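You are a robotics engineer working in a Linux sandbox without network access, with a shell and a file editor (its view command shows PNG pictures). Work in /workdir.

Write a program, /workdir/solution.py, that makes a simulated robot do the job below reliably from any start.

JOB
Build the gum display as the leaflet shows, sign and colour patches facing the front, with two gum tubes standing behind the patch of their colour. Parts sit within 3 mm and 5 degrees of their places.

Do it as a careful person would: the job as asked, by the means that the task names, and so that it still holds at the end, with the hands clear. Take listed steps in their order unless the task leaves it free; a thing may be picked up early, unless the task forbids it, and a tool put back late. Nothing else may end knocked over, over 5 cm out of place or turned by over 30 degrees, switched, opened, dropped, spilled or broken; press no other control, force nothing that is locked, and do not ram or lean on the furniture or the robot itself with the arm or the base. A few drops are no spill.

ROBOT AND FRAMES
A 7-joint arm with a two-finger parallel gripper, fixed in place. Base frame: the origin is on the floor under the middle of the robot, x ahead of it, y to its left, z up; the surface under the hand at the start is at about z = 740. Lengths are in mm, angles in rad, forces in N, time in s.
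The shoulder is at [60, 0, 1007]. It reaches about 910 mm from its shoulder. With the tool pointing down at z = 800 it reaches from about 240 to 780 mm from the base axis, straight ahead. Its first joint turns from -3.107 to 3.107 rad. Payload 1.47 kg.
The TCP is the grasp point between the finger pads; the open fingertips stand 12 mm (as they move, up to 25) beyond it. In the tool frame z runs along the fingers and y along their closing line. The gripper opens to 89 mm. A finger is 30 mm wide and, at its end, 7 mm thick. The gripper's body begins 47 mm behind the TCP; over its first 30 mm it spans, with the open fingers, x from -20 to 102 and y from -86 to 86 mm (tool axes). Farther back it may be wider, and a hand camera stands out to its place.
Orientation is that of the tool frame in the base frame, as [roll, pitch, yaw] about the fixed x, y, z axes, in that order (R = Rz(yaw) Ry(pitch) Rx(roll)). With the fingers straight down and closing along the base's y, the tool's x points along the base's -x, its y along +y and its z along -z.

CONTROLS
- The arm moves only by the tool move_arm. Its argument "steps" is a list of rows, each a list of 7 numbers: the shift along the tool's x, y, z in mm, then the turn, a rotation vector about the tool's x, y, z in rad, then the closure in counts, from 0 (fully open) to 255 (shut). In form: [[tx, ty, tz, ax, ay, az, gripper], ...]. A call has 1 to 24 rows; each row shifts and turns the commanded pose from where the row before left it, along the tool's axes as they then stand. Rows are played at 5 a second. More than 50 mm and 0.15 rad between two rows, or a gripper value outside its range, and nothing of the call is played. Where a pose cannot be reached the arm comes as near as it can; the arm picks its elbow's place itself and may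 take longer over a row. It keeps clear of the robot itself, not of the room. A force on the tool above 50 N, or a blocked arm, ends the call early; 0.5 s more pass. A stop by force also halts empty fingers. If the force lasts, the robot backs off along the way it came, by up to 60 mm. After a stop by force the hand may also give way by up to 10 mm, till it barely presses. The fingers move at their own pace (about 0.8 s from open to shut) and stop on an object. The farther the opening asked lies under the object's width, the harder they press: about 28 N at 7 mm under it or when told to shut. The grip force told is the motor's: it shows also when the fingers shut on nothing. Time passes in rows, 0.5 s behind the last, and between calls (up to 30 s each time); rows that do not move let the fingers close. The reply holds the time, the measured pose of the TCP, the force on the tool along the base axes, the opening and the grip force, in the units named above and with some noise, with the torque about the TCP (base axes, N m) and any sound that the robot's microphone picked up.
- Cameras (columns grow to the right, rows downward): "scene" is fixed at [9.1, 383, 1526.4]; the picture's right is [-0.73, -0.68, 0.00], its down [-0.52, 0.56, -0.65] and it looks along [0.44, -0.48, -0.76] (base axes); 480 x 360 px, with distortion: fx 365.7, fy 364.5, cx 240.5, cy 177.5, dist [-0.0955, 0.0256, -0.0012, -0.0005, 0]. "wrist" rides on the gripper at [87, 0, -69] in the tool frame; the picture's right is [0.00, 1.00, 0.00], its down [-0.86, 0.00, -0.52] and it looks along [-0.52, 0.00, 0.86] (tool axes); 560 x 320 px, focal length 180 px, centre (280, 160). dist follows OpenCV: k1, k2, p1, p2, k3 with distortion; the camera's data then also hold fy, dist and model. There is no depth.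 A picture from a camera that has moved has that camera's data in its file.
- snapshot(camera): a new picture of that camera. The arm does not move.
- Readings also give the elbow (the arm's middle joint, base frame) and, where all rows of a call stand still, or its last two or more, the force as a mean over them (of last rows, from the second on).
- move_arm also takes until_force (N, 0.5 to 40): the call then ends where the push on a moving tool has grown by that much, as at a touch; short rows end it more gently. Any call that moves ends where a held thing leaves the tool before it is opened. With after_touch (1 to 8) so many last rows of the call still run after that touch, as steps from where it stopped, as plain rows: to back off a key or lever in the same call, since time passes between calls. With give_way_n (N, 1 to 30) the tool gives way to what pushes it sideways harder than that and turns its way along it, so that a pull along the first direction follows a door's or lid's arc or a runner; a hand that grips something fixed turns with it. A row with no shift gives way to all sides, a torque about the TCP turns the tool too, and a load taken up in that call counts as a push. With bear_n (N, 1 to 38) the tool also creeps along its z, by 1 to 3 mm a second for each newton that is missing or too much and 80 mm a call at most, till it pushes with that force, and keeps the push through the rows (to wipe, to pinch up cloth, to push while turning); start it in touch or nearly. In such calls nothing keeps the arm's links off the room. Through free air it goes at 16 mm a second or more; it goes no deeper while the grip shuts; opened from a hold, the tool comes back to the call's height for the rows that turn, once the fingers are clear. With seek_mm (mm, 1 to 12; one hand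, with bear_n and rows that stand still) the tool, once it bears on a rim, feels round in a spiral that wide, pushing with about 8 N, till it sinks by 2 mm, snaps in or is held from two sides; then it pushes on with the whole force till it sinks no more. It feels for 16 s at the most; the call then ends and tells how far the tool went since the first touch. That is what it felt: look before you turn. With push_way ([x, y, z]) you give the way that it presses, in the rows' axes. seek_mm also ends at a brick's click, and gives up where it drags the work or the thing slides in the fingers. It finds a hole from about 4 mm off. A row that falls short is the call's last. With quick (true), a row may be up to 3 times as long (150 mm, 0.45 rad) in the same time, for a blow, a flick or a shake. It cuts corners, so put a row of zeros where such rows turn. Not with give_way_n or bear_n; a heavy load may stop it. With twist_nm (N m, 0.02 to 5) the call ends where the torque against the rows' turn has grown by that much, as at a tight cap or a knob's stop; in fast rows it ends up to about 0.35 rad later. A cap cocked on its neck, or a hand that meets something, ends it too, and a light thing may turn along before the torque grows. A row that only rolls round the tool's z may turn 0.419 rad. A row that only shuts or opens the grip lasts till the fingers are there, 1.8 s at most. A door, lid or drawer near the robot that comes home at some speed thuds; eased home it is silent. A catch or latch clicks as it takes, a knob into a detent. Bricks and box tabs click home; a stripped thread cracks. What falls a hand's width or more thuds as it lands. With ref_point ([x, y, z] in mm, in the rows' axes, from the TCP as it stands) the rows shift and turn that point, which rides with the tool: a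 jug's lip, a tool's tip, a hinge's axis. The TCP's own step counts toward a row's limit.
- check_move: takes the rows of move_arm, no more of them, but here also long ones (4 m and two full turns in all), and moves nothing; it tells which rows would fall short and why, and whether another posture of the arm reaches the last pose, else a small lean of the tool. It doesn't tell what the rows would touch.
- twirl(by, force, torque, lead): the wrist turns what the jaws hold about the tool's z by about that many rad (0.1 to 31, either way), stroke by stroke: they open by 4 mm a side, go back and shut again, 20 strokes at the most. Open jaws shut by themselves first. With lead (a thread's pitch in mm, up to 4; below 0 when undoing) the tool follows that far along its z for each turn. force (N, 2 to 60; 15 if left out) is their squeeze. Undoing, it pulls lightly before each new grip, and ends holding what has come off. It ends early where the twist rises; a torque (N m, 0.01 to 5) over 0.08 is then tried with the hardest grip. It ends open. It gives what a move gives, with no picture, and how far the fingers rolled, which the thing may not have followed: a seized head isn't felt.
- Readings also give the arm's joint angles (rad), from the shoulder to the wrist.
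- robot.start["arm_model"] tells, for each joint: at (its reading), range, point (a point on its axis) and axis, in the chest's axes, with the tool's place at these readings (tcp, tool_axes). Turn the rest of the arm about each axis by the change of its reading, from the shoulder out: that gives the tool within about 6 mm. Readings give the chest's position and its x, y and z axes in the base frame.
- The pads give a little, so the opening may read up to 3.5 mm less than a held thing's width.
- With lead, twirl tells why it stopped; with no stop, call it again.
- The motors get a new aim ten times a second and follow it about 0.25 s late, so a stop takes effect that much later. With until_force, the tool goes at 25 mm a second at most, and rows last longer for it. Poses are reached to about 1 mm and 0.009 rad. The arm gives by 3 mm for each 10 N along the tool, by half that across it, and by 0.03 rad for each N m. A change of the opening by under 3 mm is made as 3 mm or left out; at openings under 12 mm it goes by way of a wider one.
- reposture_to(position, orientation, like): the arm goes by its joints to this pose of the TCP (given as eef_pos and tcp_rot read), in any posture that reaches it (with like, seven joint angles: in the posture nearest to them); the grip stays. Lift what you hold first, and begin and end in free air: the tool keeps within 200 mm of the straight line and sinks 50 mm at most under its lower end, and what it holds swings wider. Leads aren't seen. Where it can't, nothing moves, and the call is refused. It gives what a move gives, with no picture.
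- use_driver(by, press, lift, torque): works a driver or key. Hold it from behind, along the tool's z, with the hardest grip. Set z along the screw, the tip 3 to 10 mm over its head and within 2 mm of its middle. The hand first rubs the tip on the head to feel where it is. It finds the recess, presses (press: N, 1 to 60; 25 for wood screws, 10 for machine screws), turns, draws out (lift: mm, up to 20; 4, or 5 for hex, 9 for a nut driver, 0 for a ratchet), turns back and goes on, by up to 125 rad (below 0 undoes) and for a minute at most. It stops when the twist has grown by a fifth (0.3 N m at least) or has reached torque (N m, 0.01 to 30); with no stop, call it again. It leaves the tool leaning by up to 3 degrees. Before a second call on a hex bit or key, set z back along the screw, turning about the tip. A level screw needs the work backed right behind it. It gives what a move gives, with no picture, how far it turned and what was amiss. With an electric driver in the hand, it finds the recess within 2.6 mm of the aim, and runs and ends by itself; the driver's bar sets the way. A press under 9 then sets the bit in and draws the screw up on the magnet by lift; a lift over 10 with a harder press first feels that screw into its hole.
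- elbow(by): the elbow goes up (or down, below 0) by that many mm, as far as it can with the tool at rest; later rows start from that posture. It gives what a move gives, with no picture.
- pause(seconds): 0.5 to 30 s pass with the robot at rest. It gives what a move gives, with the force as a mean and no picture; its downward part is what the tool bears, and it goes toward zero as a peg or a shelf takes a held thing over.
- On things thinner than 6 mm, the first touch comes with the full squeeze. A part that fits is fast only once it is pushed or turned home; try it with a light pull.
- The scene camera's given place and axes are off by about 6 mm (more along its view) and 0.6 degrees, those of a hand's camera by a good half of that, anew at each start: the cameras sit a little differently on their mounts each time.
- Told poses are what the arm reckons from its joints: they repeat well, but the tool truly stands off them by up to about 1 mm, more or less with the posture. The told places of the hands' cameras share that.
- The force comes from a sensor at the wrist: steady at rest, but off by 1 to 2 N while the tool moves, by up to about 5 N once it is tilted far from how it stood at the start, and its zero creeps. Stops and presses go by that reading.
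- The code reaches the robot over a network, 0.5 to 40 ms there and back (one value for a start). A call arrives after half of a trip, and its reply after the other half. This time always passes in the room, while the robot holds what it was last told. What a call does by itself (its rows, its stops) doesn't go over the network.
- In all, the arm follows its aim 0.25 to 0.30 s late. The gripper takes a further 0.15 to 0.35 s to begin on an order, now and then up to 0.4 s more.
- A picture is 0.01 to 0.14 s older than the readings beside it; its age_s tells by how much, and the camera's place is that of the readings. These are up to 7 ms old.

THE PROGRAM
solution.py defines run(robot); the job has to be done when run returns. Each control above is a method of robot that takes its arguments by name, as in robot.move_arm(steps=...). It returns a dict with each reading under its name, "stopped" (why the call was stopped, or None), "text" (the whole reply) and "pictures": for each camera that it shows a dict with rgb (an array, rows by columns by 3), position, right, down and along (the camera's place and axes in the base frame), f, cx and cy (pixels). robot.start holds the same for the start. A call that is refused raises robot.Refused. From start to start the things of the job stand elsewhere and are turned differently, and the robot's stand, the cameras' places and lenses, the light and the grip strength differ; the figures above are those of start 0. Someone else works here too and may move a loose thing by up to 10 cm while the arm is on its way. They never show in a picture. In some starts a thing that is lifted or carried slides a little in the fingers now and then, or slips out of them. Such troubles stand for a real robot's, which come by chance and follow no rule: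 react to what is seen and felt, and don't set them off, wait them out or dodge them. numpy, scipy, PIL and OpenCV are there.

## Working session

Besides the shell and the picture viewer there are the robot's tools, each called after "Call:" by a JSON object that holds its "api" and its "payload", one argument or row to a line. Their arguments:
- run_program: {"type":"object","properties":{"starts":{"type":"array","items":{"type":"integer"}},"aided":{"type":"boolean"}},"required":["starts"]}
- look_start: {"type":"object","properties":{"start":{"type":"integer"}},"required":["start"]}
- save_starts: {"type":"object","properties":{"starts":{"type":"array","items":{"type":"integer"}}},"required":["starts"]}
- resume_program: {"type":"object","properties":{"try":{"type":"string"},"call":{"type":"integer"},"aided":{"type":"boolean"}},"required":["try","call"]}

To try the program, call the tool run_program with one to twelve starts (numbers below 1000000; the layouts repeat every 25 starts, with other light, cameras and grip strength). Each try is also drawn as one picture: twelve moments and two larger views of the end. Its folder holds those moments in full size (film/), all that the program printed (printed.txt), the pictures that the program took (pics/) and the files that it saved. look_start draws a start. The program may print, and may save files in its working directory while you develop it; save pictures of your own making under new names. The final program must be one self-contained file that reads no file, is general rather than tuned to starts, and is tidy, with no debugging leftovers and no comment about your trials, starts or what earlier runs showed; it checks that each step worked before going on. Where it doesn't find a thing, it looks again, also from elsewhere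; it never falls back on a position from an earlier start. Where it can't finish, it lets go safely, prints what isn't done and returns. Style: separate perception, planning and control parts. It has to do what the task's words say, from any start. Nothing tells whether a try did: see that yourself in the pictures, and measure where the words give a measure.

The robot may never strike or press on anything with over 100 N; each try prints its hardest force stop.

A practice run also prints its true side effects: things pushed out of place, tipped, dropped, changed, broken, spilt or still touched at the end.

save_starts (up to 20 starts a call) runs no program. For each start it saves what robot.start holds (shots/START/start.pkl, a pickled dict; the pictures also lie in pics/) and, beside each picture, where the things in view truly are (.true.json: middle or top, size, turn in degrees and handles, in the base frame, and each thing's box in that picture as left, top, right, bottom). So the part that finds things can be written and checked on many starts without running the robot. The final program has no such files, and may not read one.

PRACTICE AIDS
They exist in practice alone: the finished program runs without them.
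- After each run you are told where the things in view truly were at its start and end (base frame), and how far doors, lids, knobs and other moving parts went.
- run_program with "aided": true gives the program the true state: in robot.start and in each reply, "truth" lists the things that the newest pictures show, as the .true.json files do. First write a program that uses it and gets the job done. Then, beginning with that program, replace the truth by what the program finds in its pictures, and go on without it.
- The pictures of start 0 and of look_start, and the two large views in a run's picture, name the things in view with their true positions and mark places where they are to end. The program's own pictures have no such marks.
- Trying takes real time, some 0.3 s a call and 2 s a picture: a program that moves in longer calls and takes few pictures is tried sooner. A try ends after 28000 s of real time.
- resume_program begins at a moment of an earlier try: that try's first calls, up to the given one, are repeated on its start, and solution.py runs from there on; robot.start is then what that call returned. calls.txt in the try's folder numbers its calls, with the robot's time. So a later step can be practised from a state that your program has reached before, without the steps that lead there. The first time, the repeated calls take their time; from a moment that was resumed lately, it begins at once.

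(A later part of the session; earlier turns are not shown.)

View /workdir/tmp/a.png

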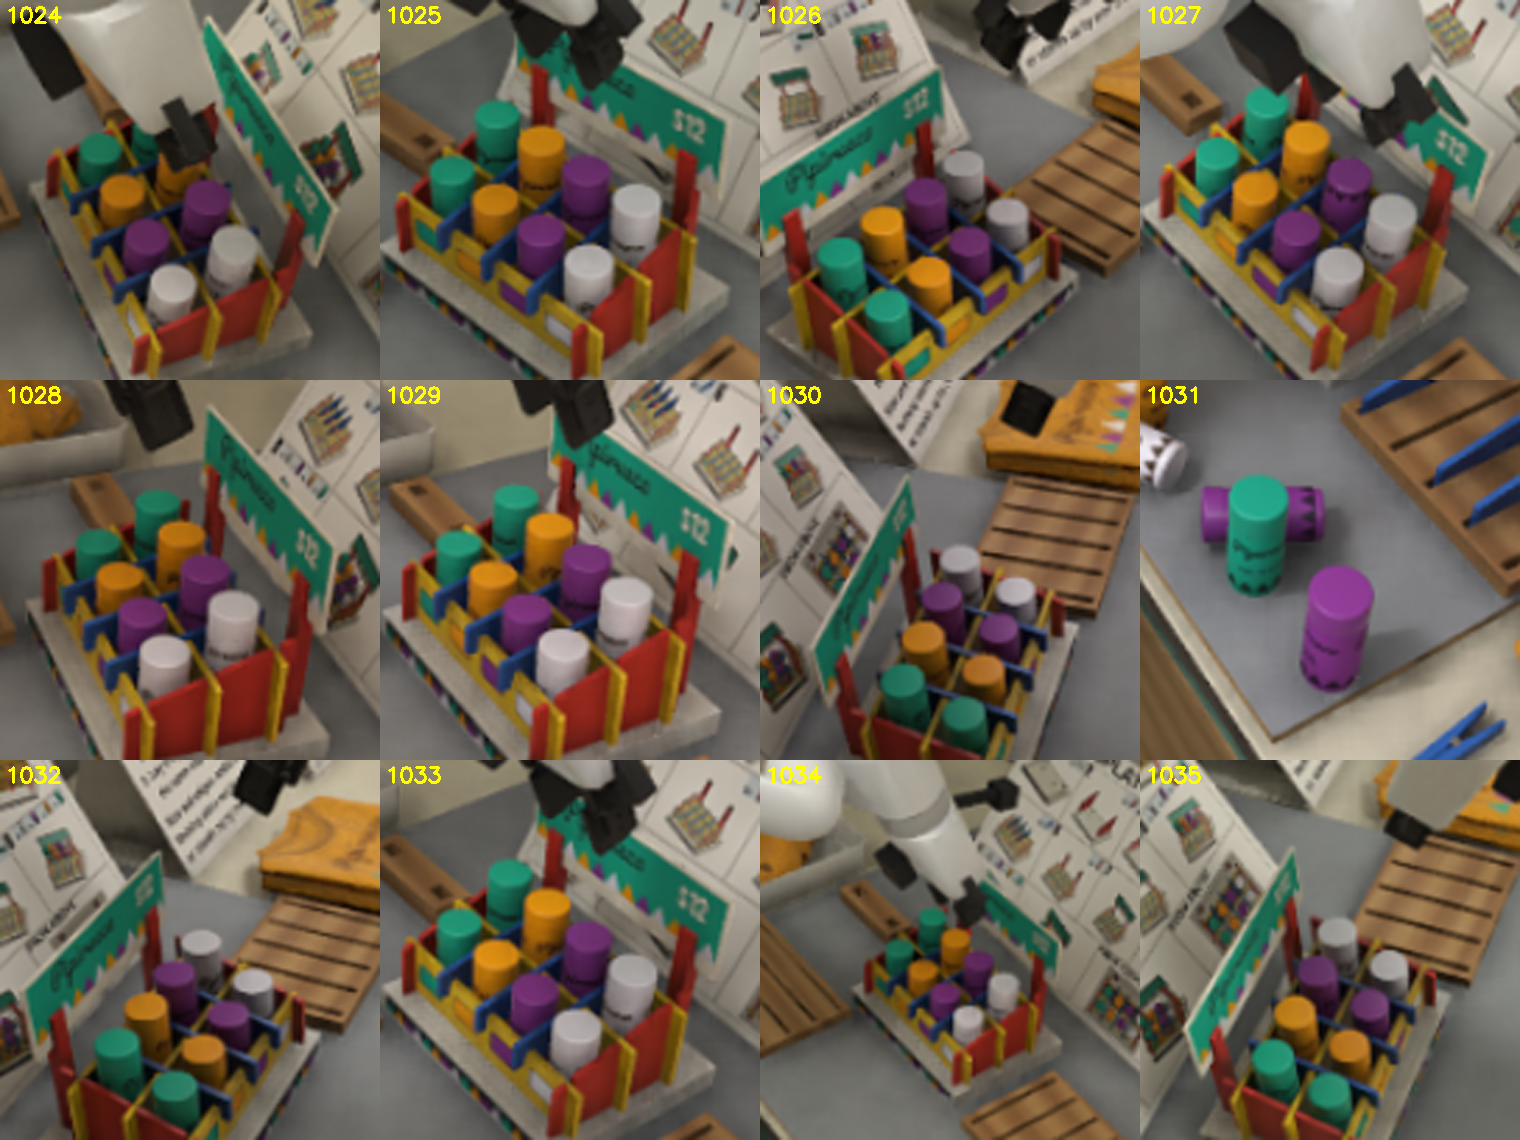

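View /workdir/runs/066_start1031/film.png

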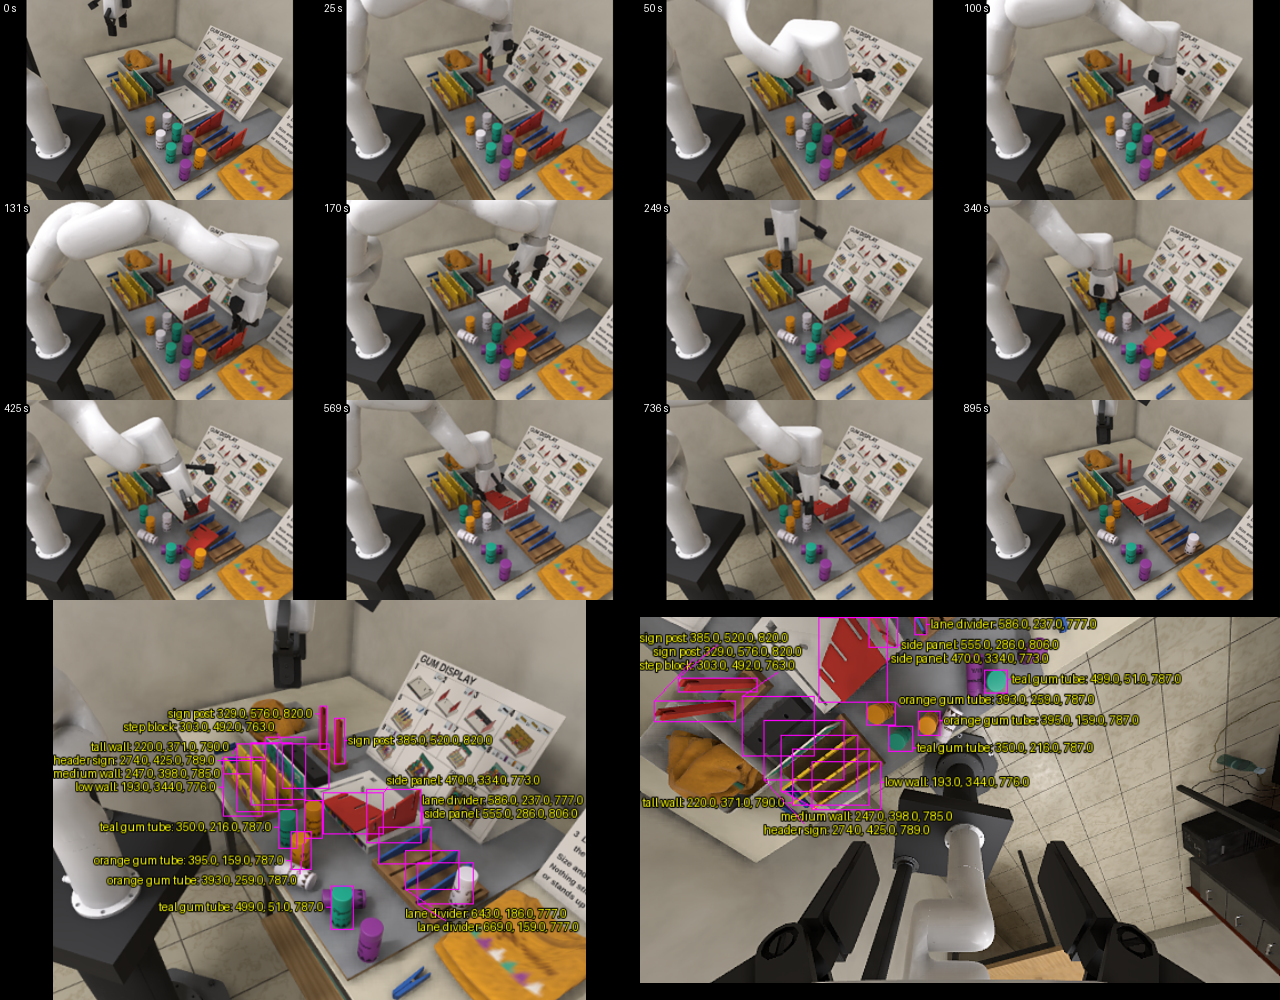

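```bash
cd /workdir && wc -l src/* && cat src/g_job.py
```

```text
   516 src/a_model.py
   293 src/b_edges.py
   366 src/c_find.py
   581 src/d_plan.py
   182 src/e_arm.py
   300 src/f_bench.py
   495 src/g_job.py
   108 src/z_dev.py
  2841 total


# ======================================================================================
# The job: handling the parts
# ======================================================================================

class Job:
    """Takes the leaflet's steps in their order."""

    def __init__(self, robot):
        self.arm = Arm(robot)
        self.bench = Bench(robot, self.arm)
        self.colours = None     # of the low wall's patches, from left to right
        self.grasp = None       # the latest one, with the part where it was taken from
        self.grip_view = None   # of the held part as it was gripped
        self.gripped = None     # the held part as it was gripped, in the tool's frame
        self.slide = 0.0        # how far it has slid down since
        self.misses = []        # the tool's poses at grasps that have failed in this step
        self.set_aside = []     # the places to which things were moved out of the way in this step
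        self.stuck = []         # the directions in which the part did not yield to a push in this step
        self.blocked = []       # the poses at which a thing could not be put down

    def run(self):
        bench = self.bench
        if RESUME: return dev_resume(self)  #DEV
        self.arm.unwind()
        bench.find_display()
        bench.survey_bench()
        if TESTS: return dev_tests(self)  #DEV
        if FORCED: dev_forced(self)  #DEV
        for step in building_steps():
            self.take_step(step)
        stocking = stocking_steps(self.colours)
        for step in stocking:
            try:
                self.take_step(step)
            except Missing as missing:
                print(f"{step.name}: {missing}")
        for step in stocking:  # a tube may have been nudged while its neighbours went in
            if step.body in bench.built:
                bench.built.remove(step.body)
                bench.loose.append(step.body.at(bench.display @ step.goal))
                self.take_step(step)

    def take_step(self, step):
        note("=====", step.name, np.array(step.place), "call", CALLS[0])  #DEV
        self.misses, self.set_aside, self.stuck, setbacks = [], [], [], []
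        while len(setbacks) < 14 and sum(isinstance(setback, Bump) for setback in setbacks) < 3:
            try:
                if setbacks:
                    self.start_afresh()
                self.try_step(step)
                return
            except Setback as setback:
                print(f"{step.name}: {setback}")
                note("SETBACK", setback)  #DEV
                setbacks.append(setback)
        raise Trouble(f"the {step.name} could not be put in place")

    def start_afresh(self):
        """After a setback: frees the hand, takes it up, and looks for what has left it."""
        arm, bench = self.arm, self.bench
        if bench.held and arm.grip_width:
            self.set_down()
        elif bench.held:
            note("DROPPED at", arm.tool[:3, 3], "from", self.grasp.part.position)  #DEV
            part = bench.held.at(arm.tool @ bench.held.pose)
            bench.held, bench.stray = None, part.at(shifted(part.pose, Z * (bench.mat - part.corners[:, 2].min())))
            arm.shift(40 * Z, 10, force=10)
        arm.unwind()
        bench.find_stray()

    def try_step(self, step):
        bench = self.bench
        part = bench.find(step.name, carry(bench.display, step.place))
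        if step.holds(part, bench.display):
            bench.loose.remove(part)
            bench.stray = part
            home = abs(part.position[2] - carry(bench.display, step.place)[2]) < 1.5
        else:
            self.pick(part, step)
            home = self.insert(step)
        self.check(step, home)
        bench.stray = None
        bench.built.append(step.body)

    # Picking up

    def untried(self, tool):
        return all(separation(tool, miss) > 12 for miss in self.misses)

    def first_reachable(self, part, moves, entry):
        """The first of the pairs of a grasp and a goal that the arm can carry out, or None."""
        @lru_cache(maxsize=None)
        def worth_trying(grasp):
            return self.untried(grasp.tool) and self.arm.reaches(grasp.above, grasp.tool)

        for grasp, goal in islice((move for move in islice(moves, 3000) if worth_trying(move[0])), 100):
            seat, held = goal @ grasp.hold, grasp.part.at(inverse(grasp.hold))
            carrying = self.bench.way_to(grasp.tool, shifted(seat, Z * (entry + 30)), held, but=part)
            if self.arm.reaches(grasp.above, grasp.tool, *carrying, seat):
                note("grasp", CALLS[0], grasp.hold[:3, 3], "width", grasp.width, "from", grasp.tool[:3, 2], "to", seat[:3, 2], goal[:3, 2], getattr(grasp, "rooms", ""))  #DEV
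                return grasp, goal
        return None

    def face_front(self, part):
        """Reads a standing part's print, if it has one, and turns its frame to suit; False if it can't be read."""
        if part.name == "low wall":
            self.colours = self.bench.read_front(part, PATCH_HEIGHT, read_patches)
            return bool(self.colours)
        if part.kind == "sign":
            reading = self.bench.read_front(part, 45, read_print)
            if reading == "inverted":
                part.pose = part.pose @ part.shape.turned(np.pi * X)
            return reading == "upright"
        return True

    def take_for(self, step, part):
        """Takes a standing part in a way that suits its place; False if that can't be done."""
        bench = self.bench
        if not (part.stands and self.face_front(part)):
            return False
        moves = roomy_moves(part, GRIPS[part.kind], bench.display @ step.goal, bench.obstacles(part), bench.mount)
        if move := self.first_reachable(part, moves, step.entry):
            self.take(part, move[0])
        return bool(move)

    def pick(self, part, step):
        """Takes the part or, if it is hemmed in, its twin; where neither can be done, moves it or a neighbour."""
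        bench = self.bench
        if self.take_for(step, part):
            return
        self.arm.unwind()
        if part.flat and self.tip_up(part) or self.move_aside(part) or self.tip_up(part):
            raise Setback("it had to be moved before it could be taken the right way")
        twins = [body for body in bench.loose if body.name == part.name and body is not part]
        if not over_base(part, bench.display) and any(self.take_for(step, twin) for twin in twins):
            return
        if self.make_room(part):
            raise Setback("room had to be made round it")
        raise Trouble(f"the hand has no room to take the {part.name}")

    def free_places(self, part):
        """Where the part may be put down; one that has been set aside already is not put down just as it lies."""
        places = resting_poses(part, self.bench.racks, self.bench.things(part), self.bench.display)
        return [(cost, goal) for cost, goal in places if (cost < AS_IT_LIES or not self.was_set_aside(part))
                and all(np.linalg.norm((goal - other)[:3, 3]) > 15 for other in self.blocked)]

    def was_set_aside(self, part):
        return any(np.linalg.norm(part.position - place) < 15 for place in self.set_aside)

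    def make_room(self, part):
        """Takes a neighbour away or pushes the part along, what is sure to help first; False if nothing is left."""
        bench, display = self.bench, self.bench.display
        goals, others = self.free_places(part), bench.obstacles(part)
        gaps = {body: clearance(part, [body], reach=160) for body in nearby(bench.loose, part.centre, 160)
                if body is not part and not self.was_set_aside(body)}
        neighbours, pushes = sorted(gaps, key=gaps.get), list(shoves(part, others, display, self.stuck))
        bystanders = [body for body in neighbours if not leans_on(part, body)]
        freeing = (ways for ways in pushes if within_grasp(ways[0].outcome, goals, others, display))
        return (any(self.move_aside(body, part) for body in blockers(part, goals, bystanders, others, display))
                or any(self.shove(part, ways) for ways in freeing)
                or any(self.move_aside(body, part) for body in neighbours if gaps[body] < 60)
                or any(self.shove(part, ways) for ways in reversed(pushes)))

    def reach_down(self, part, tool):
        """Brings the shut fingers down by a part that is to be pushed; False if they are stopped on the way."""
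        arm, bench = self.arm, self.bench
        arm.closure = SHUT
        bench.travel(poised(tool, part))
        bench.loose.remove(part)
        bench.stray = part
        if arm.feel(shifted(tool, 10 * Z), stride=4):
            arm.feel(shifted(tool, -2 * Z), stride=1, force=3)
        excess = arm.tool[2, 3] - tool[2, 3]
        note("   floor", excess, arm.reading["force"])  #DEV
        arm.play([shifted(arm.aim, Z)] * 3)
        return excess < 6

    def shove(self, part, ways):
        """Moves the part in the first of the ways that is in reach and has not been tried; False if there is none."""
        arm = self.arm
        push = next((push for push in ways if self.untried(push.tool) and self.untried(push.end)
                     and arm.reaches(poised(push.tool, part), push.tool, push.end)), None)
        if not push:
            return False
        note("SHOVE", push.shift @ self.bench.display[:3, :3], CALLS[0])  #DEV
        if self.reach_down(part, push.tool):
            self.misses.append(push.end)
            if arm.shift(push.shift, 4, force=6):
                self.bench.stray = push.outcome
            elif separation(arm.tool, push.tool) < 22:
                self.stuck.append(unit(push.shift))
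            arm.shift(-4 * unit(push.shift), force=10)
        else:
            self.misses.append(push.tool)
        arm.shift(50 * Z, 5, force=10)
        return True

    def tip_up(self, part):
        """Stands up a plate that lies flat or leans before a firm side; False if it doesn't lie so."""
        arm, bench = self.arm, self.bench
        tipping = next((tipping for tipping in tippings(part, bench.obstacles(part), bench.display)
                        if self.untried(tipping.tool) and arm.reaches(poised(tipping.tool, part), tipping.tool)), None)
        if not tipping:
            return False
        self.misses.append(tipping.tool)
        note("TIP", tipping.way @ bench.display[:3, :3], tipping.radius, CALLS[0])  #DEV
        push, force = (tipping.run + 12) * tipping.way, 6 if tipping.radius else 4
        if self.reach_down(part, tipping.tool) and not arm.shift(push, 1, force):
            note("   wall", (arm.tool - tipping.tool)[:3, 3] @ tipping.way - tipping.run, arm.reading["force"])  #DEV
            bench.stray = tipping.outcome
            if tipping.radius:
                self.lead_up(tipping)
            else:
                arm.shift(-4 * tipping.way, 1, force=10)
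        arm.shift(25 * Z, 4, force=15)
        return True

    def lead_up(self, tipping):
        """Leads the top edge of a plate along its arc, pressing it towards the foot all the way."""
        arm = self.arm
        origin = arm.tool[:3, 3]  #DEV
        arm.bear([arm.aim] * 4, tipping.way, 6)
        for angles in np.linspace(0, 1.5, 7)[:-1, None] + np.linspace(0, 0.25, int(tipping.radius / 6) + 2):
            path = [shifted(arm.aim, tipping.shift(angle) - tipping.shift(angles[0])) for angle in angles[1:]]
            arm.bear(path, -tipping.outward(angles.mean()), 6)
            note("   arc", angles[-1], np.array([tipping.way, Z]) @ (arm.tool[:3, 3] - origin - tipping.shift(angles[-1])), np.array([tipping.way, Z]) @ arm.reading["force"], arm.reading["text"][-120:].split("]]")[-1])  #DEV

    def move_aside(self, part, wanted=None):
        """Sets the part down at a free place, upright if it can; for a wanted part's sake, far from it and the base."""
        bench, goals = self.bench, self.free_places(part)
        if wanted:
            base = bench.assembly()[0]
            goals = [(cost - clearance(base, [part.at(goal)], reach=150) / 50, goal) for cost, goal in goals
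                     if clearance(wanted, [part.at(goal)], reach=70) == 70]
        move = self.first_reachable(part, homeward_moves(part, goals, bench.obstacles(part), bench.display), 20)
        if move:
            self.take(part, move[0])
            self.set_down(move[1])
            self.set_aside.append(move[1][:3, 3])
        return bool(move)

    def take(self, part, grasp):
        """Takes a last look at the part, grips it, sees how the fingers hold it, and lifts it."""
        arm, bench = self.arm, self.bench
        arm.closure = closure_for(grasp.opening)
        bench.travel(grasp.above)
        part.pose = grasp.part.pose @ grasp.slouch
        if not bench.confirm(part):
            raise Setback("things have been moved")
        bench.loose.remove(part)
        bench.stray = part
        self.grasp = grasp = replace(grasp, part=part.at(part.pose @ inverse(grasp.slouch)))
        self.misses.append(grasp.tool)
        arm.feel(shifted(grasp.above, -11 * way_out(grasp.tool)), grasp.tool, stride=4, force=6)
        arm.rest()
        note("   at grasp", offset(grasp.tool, arm.tool) * [1, 1, 1, 1e3, 1e3, 1e3])  #DEV
        if arm.tool[2, 3] > grasp.tool[2, 3] + 4 or not arm.grip(grasp.width):
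            self.let_go(grasp.opening)
            raise Setback("the fingers did not close on it")
        along_pads = offset(grasp.tool, arm.tool) * (1, 0, 1, 0, 1, 0)
        held = replace(part, pose=inverse(nudged(grasp.hold, along_pads)), sunk=part.sunk + 2 * part.stands)
        bench.stray, self.grip_view, self.slide = None, bench.snap(), 0.0
        bench.held = self.gripped = replace(bench.sight_held(self.grip_view, held, 1.0), sunk=-1)
        if not arm.shift(26 * way_out(arm.aim), 4, force=15):
            arm.feel(grasp.tool)
            self.let_go(grasp.opening)
            raise Setback("it did not come free")
        self.misses.pop()

    def let_go(self, opening):
        """Opens the fingers and takes the hand up, gently till the fingertips are over the part."""
        arm, bench = self.arm, self.bench
        if bench.held:
            bench.held, bench.stray = None, bench.held.at(arm.tool @ bench.held.pose)
        arm.open_to(opening)
        direction = way_out(arm.aim)
        rise = bench.stray.corners[:, 2].max() + 2 - hand(arm.tool, opening).corners[:, 2].min()
        arm.shift(direction * max(rise, 5) / direction[2], 5, force=10)
        arm.move(shifted(arm.aim, 22 * Z))

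    # Putting down

    def follow_slide(self, view):
        """Brings the held part's pose up to date; True if it has slid in the fingers since the last look."""
        slide = slide_between(self.grip_view, view, self.gripped) if self.grasp.part.stands else 0.0
        if abs(slide - self.slide) < 1.5:
            return False
        self.slide = slide
        self.bench.held = self.gripped.at(shifted(self.gripped.pose, -slide * self.grip_view.hand.pose[2, :3]))
        return True

    def seat(self, goal):
        """The tool's pose when the held part is at the goal."""
        return goal @ inverse(self.bench.held.pose)

    def gap(self, goal):
        return self.arm.tool[2, 3] - self.seat(goal)[2, 3]

    def hover(self, goal, height):
        """Carries the held part to a height over its goal, and gives the view from there."""
        self.bench.travel(shifted(self.seat(goal), (height + 22) * Z))
        for _ in range(3):
            self.arm.feel(shifted(self.seat(goal), height * Z), stride=4)
            self.arm.rest()
            view = self.bench.snap()
            if not self.follow_slide(view):
                break
        return view

    def line_up(self, target):
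        """Takes the held part exactly to where it is when the tool is at the target."""
        if self.arm.feel(target):
            self.arm.rest()
            self.arm.line_up(target, feet(self.bench.held, target))

    def start_in_slot(self, seat, depth):
        """Dips one end of a plate into its slot, slides it to the slot's end and lets the other end follow.

        An end that comes down on the rim is tried again a little to either side. False if that doesn't help."""
        arm, (middle, side) = self.arm, foot_line(self.bench.held, seat)
        along, length = unit(side), np.linalg.norm(side)
        tilted = swung(seat, middle, np.cross(Z, along) * 5 / length)
        swings = np.outer((0, 1.1, -1.1, 2.2, -2.2, 0), Z / length)
        for swing in swings:
            self.line_up(shifted(swung(tilted, middle - side / 2, swing), Z * (depth + 6.5) - 2.5 * along))
            entered = arm.shift(-14 * Z, 0.7, force=3)
            note("   dipped", offset(seat, arm.tool) * [1, 1, 1, 1e3, 1e3, 1e3], arm.reading["force"], arm.reading["torque"])  #DEV
            if entered or arm.shift(1.5 * Z, force=15) and arm.snug_up(along, 8):
                break
        snug = arm.aim
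        for swing in swings[:-1]:
            if not entered:
                arm.feel(swung(snug, middle + side / 2, swing), force=15)
                entered = arm.shift(-5.5 * Z, 1, force=3) or snug[2, 3] - arm.tool[2, 3] > 4
                note("   entered", offset(seat, arm.tool) * [1, 1, 1, 1e3, 1e3, 1e3], arm.reading["force"], arm.reading["torque"])  #DEV
        if entered:
            arm.feel(shifted(arm.aim @ inverse(tilted) @ seat, -0.7 * along - 2 * Z), stride=0.7, force=8)
        return entered

    def try_beside(self, stride):
        """Tries a part that has come to rest early a little to either side, in case it has missed its way in."""
        arm = self.arm
        raised = shifted(arm.aim, 3 * Z)
        for side in (1, -1, 2, -2, 0):
            arm.shift(Z * (raised[2, 3] - arm.aim[2, 3]), force=15)
            arm.feel(shifted(raised, side * stride), stride=1)
            sank = arm.shift(-8 * Z, 1)
            note("   NOTCH", side, sank, arm.tool[:3, 3] - raised[:3, 3])  #DEV
            if sank:
                arm.shift(-14 * Z, force=8)
                return

    def lower(self, goal, step):
        """Lowers the held part to its goal, feeling for the way in where it is caught; gives the height left."""
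        arm, seat = self.arm, self.seat(goal)
        if not step.slot or np.linalg.norm(foot_line(self.bench.held, seat)[1]) < 100:
            self.line_up(shifted(seat, Z * (step.entry + 4)))
        elif not self.start_in_slot(seat, step.entry):
            return step.entry
        arm.shift(-(self.gap(goal) + self.slide + 6) * Z, force=4 if step.play else 8)
        note("   gap", self.gap(goal), arm.reading["force"], offset(seat, arm.tool) * [1, 1, 1, 1e3, 1e3, 1e3])  #DEV
        if step.body.kind == "sign" and step.entry > FORK_DEPTH and self.gap(goal) > SIGN_NOTCH - 3:
            self.try_beside(1.6 * goal[:3, 1])
        elif step.body.kind == "post" and not step.play and self.gap(goal) > step.shortfall:
            self.try_beside(2.4 * unit(seat[:3, 0] * (1, 1, 0)))
        if self.gap(goal) > step.shortfall:
            self.follow_slide(self.bench.snap())
        before = np.inf
        while step.shortfall < self.gap(goal) < before - 1.5 and not step.play:
            before = self.gap(goal)
            arm.seek()
            note("   SEEK gap", self.gap(goal), arm.reading["force"], offset(seat, arm.tool) * [1, 1, 1, 1e3, 1e3, 1e3])  #DEV
            if np.linalg.norm((arm.tool - seat)[:2, 3]) > 4.5:
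                break
        return self.gap(goal)

    def bring_down(self, goal):
        """Brings the held part to rest at a goal outside the display; False if something is in the way."""
        part = self.bench.held.at(goal)
        if abs(part.corners[:, 2].min() - self.bench.mat - RACK_FLOOR) < 2:
            step = Step(part.name, (0, 0, 0), footing(part.name)[1], slot=True)
        else:
            step = Step(part.name, (0, 0, 0), 3, play=3, shortfall=20)
        for _ in range(3 if step.slot else 1):
            view = self.hover(goal, step.entry + 10)
            self.bench.held = self.bench.sight_held(view, self.bench.held, 0.01 if self.slide else 0.2)
            if self.lower(goal, step) < step.shortfall:
                return True
        return False

    def set_down(self, goal=None):
        """Puts the held part down at the goal or, failing that, where it was taken from, and lets go."""
        if goal is None or not self.bring_down(goal):
            self.blocked += [goal] * (goal is not None)
            self.bring_down(self.grasp.part.pose)
        self.let_go(self.grasp.opening)

    def insert(self, step):
        """Puts the held part in its place and lets go; False if it may not have gone all the way down."""
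        arm, bench = self.arm, self.bench
        for _ in range(3):
            view = self.hover(bench.display @ step.goal, step.entry + 8)
            if not bench.track(view, step.mouth):
                if not bench.find_display_again():
                    raise Setback("the display was not found again")
                continue
            bench.held = bench.sight_held(view, bench.held, 0.01 if self.slide else 0.2)
            gap = self.lower(bench.display @ step.goal, step)
            if gap < step.shortfall:
                self.let_go(self.grasp.release)
                return bool(step.play) or abs(gap) < 2.5 and not self.slide
            arm.shift(Z * max(view.hand.pose[2, 3] - arm.aim[2, 3], 3), 3, force=15)
        raise Setback("it does not go in")

    # Checking

    def check(self, step, home):
        """Makes sure that a part that was let go sits in its place, by sight and, in doubt, by touch."""
        for _ in range(4):
            seen, miss = self.bench.sight_placed(step)
            if not (seen and home) and not self.press_home():
                raise Setback("it does not sit in its place")
            if not seen or np.linalg.norm(miss) < 1.3 or not self.set_right(step, miss):
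                return
            home = True

    def grasp_in_place(self, style):
        """A grasp in that style on the part that was let go, as it stands in its place; None if there is none."""
        part = self.bench.stray
        grasps = grasps_in_place(part, replace(GRIPS[part.kind], **style), self.bench.obstacles(part))
        return next((grasp for grasp in grasps if self.arm.reaches(grasp.above, grasp.tool)), None)

    def press_home(self):
        """Presses on the top of the part that was let go; False if the top isn't where it belongs."""
        arm, bench, grasp = self.arm, self.bench, self.grasp_in_place(TOUCHING)
        if not grasp:
            return False
        arm.closure = SHUT
        bench.travel(grasp.above)
        touched = not arm.feel(shifted(grasp.tool, -8 * Z), force=6)
        excess = clearance(hand(arm.tool, 0), [bench.stray], reach=60)
        note("   PRESS", touched, excess)  #DEV
        arm.move(grasp.above)
        if touched and excess > 2.5:
            bench.stray = bench.stray.at(shifted(bench.stray.pose, excess * Z))
        return touched and abs(excess) < 2.5

    def set_right(self, step, miss):
        """Moves a part that stands beside its place by that miss; False if the hand has no room for it."""
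        arm, bench, grasp = self.arm, self.bench, self.grasp_in_place(SHALLOW if step.play else {})
        note("   SET RIGHT", miss, bool(grasp))  #DEV
        if not grasp:
            return False
        start = shifted(grasp.tool, bench.display[:3, :2] @ miss)
        arm.closure = closure_for(grasp.opening)
        bench.travel(shifted(start, Z * (grasp.depth + 12)))
        if arm.feel(start) and arm.grip(grasp.width):
            end = shifted(nudged(grasp.tool, offset(start, arm.tool) * (1, 0, 1, 0, 1, 0)), 3 * Z)
            arm.feel(shifted(start, 3 * Z), end, stride=1.5, force=15)
            arm.rest()
            arm.line_up(end, [(0, 0, fingertip(grasp.width))])
            note("   shifted", offset(end, arm.tool) * [1, 1, 1, 1e3, 1e3, 1e3])  #DEV
            arm.shift(-4.5 * Z, 1, force=3)
        self.let_go(grasp.release)
        return True

    def stand_down(self):
        """Puts back what the fingers still hold, or else sets it down under the hand, and takes the hand clear."""
        with suppress(Trouble):
            if self.bench.held and self.arm.grip_width:
                self.set_down()
        with suppress(Trouble):
            if self.arm.grip_width:
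                self.arm.shift(-300 * Z, 5)
                self.let_go(self.grasp.opening)
        with suppress(Trouble):
            self.arm.shift(100 * Z, 20, force=10)


def run(robot):
    robot = counted(robot)  #DEV
    job = Job(robot)
    try:
        job.run()
    except Exception as trouble:
        print(f"Stopped: {trouble}.")
        import traceback; note(traceback.format_exc())  #DEV
    finally:
        dump()  #DEV
        job.stand_down()
        dump()  #DEV
        left = kit_without(job.bench.built)
        print(f"Not in place: {', '.join(left)}." if left else "The display is built and stocked.")
```

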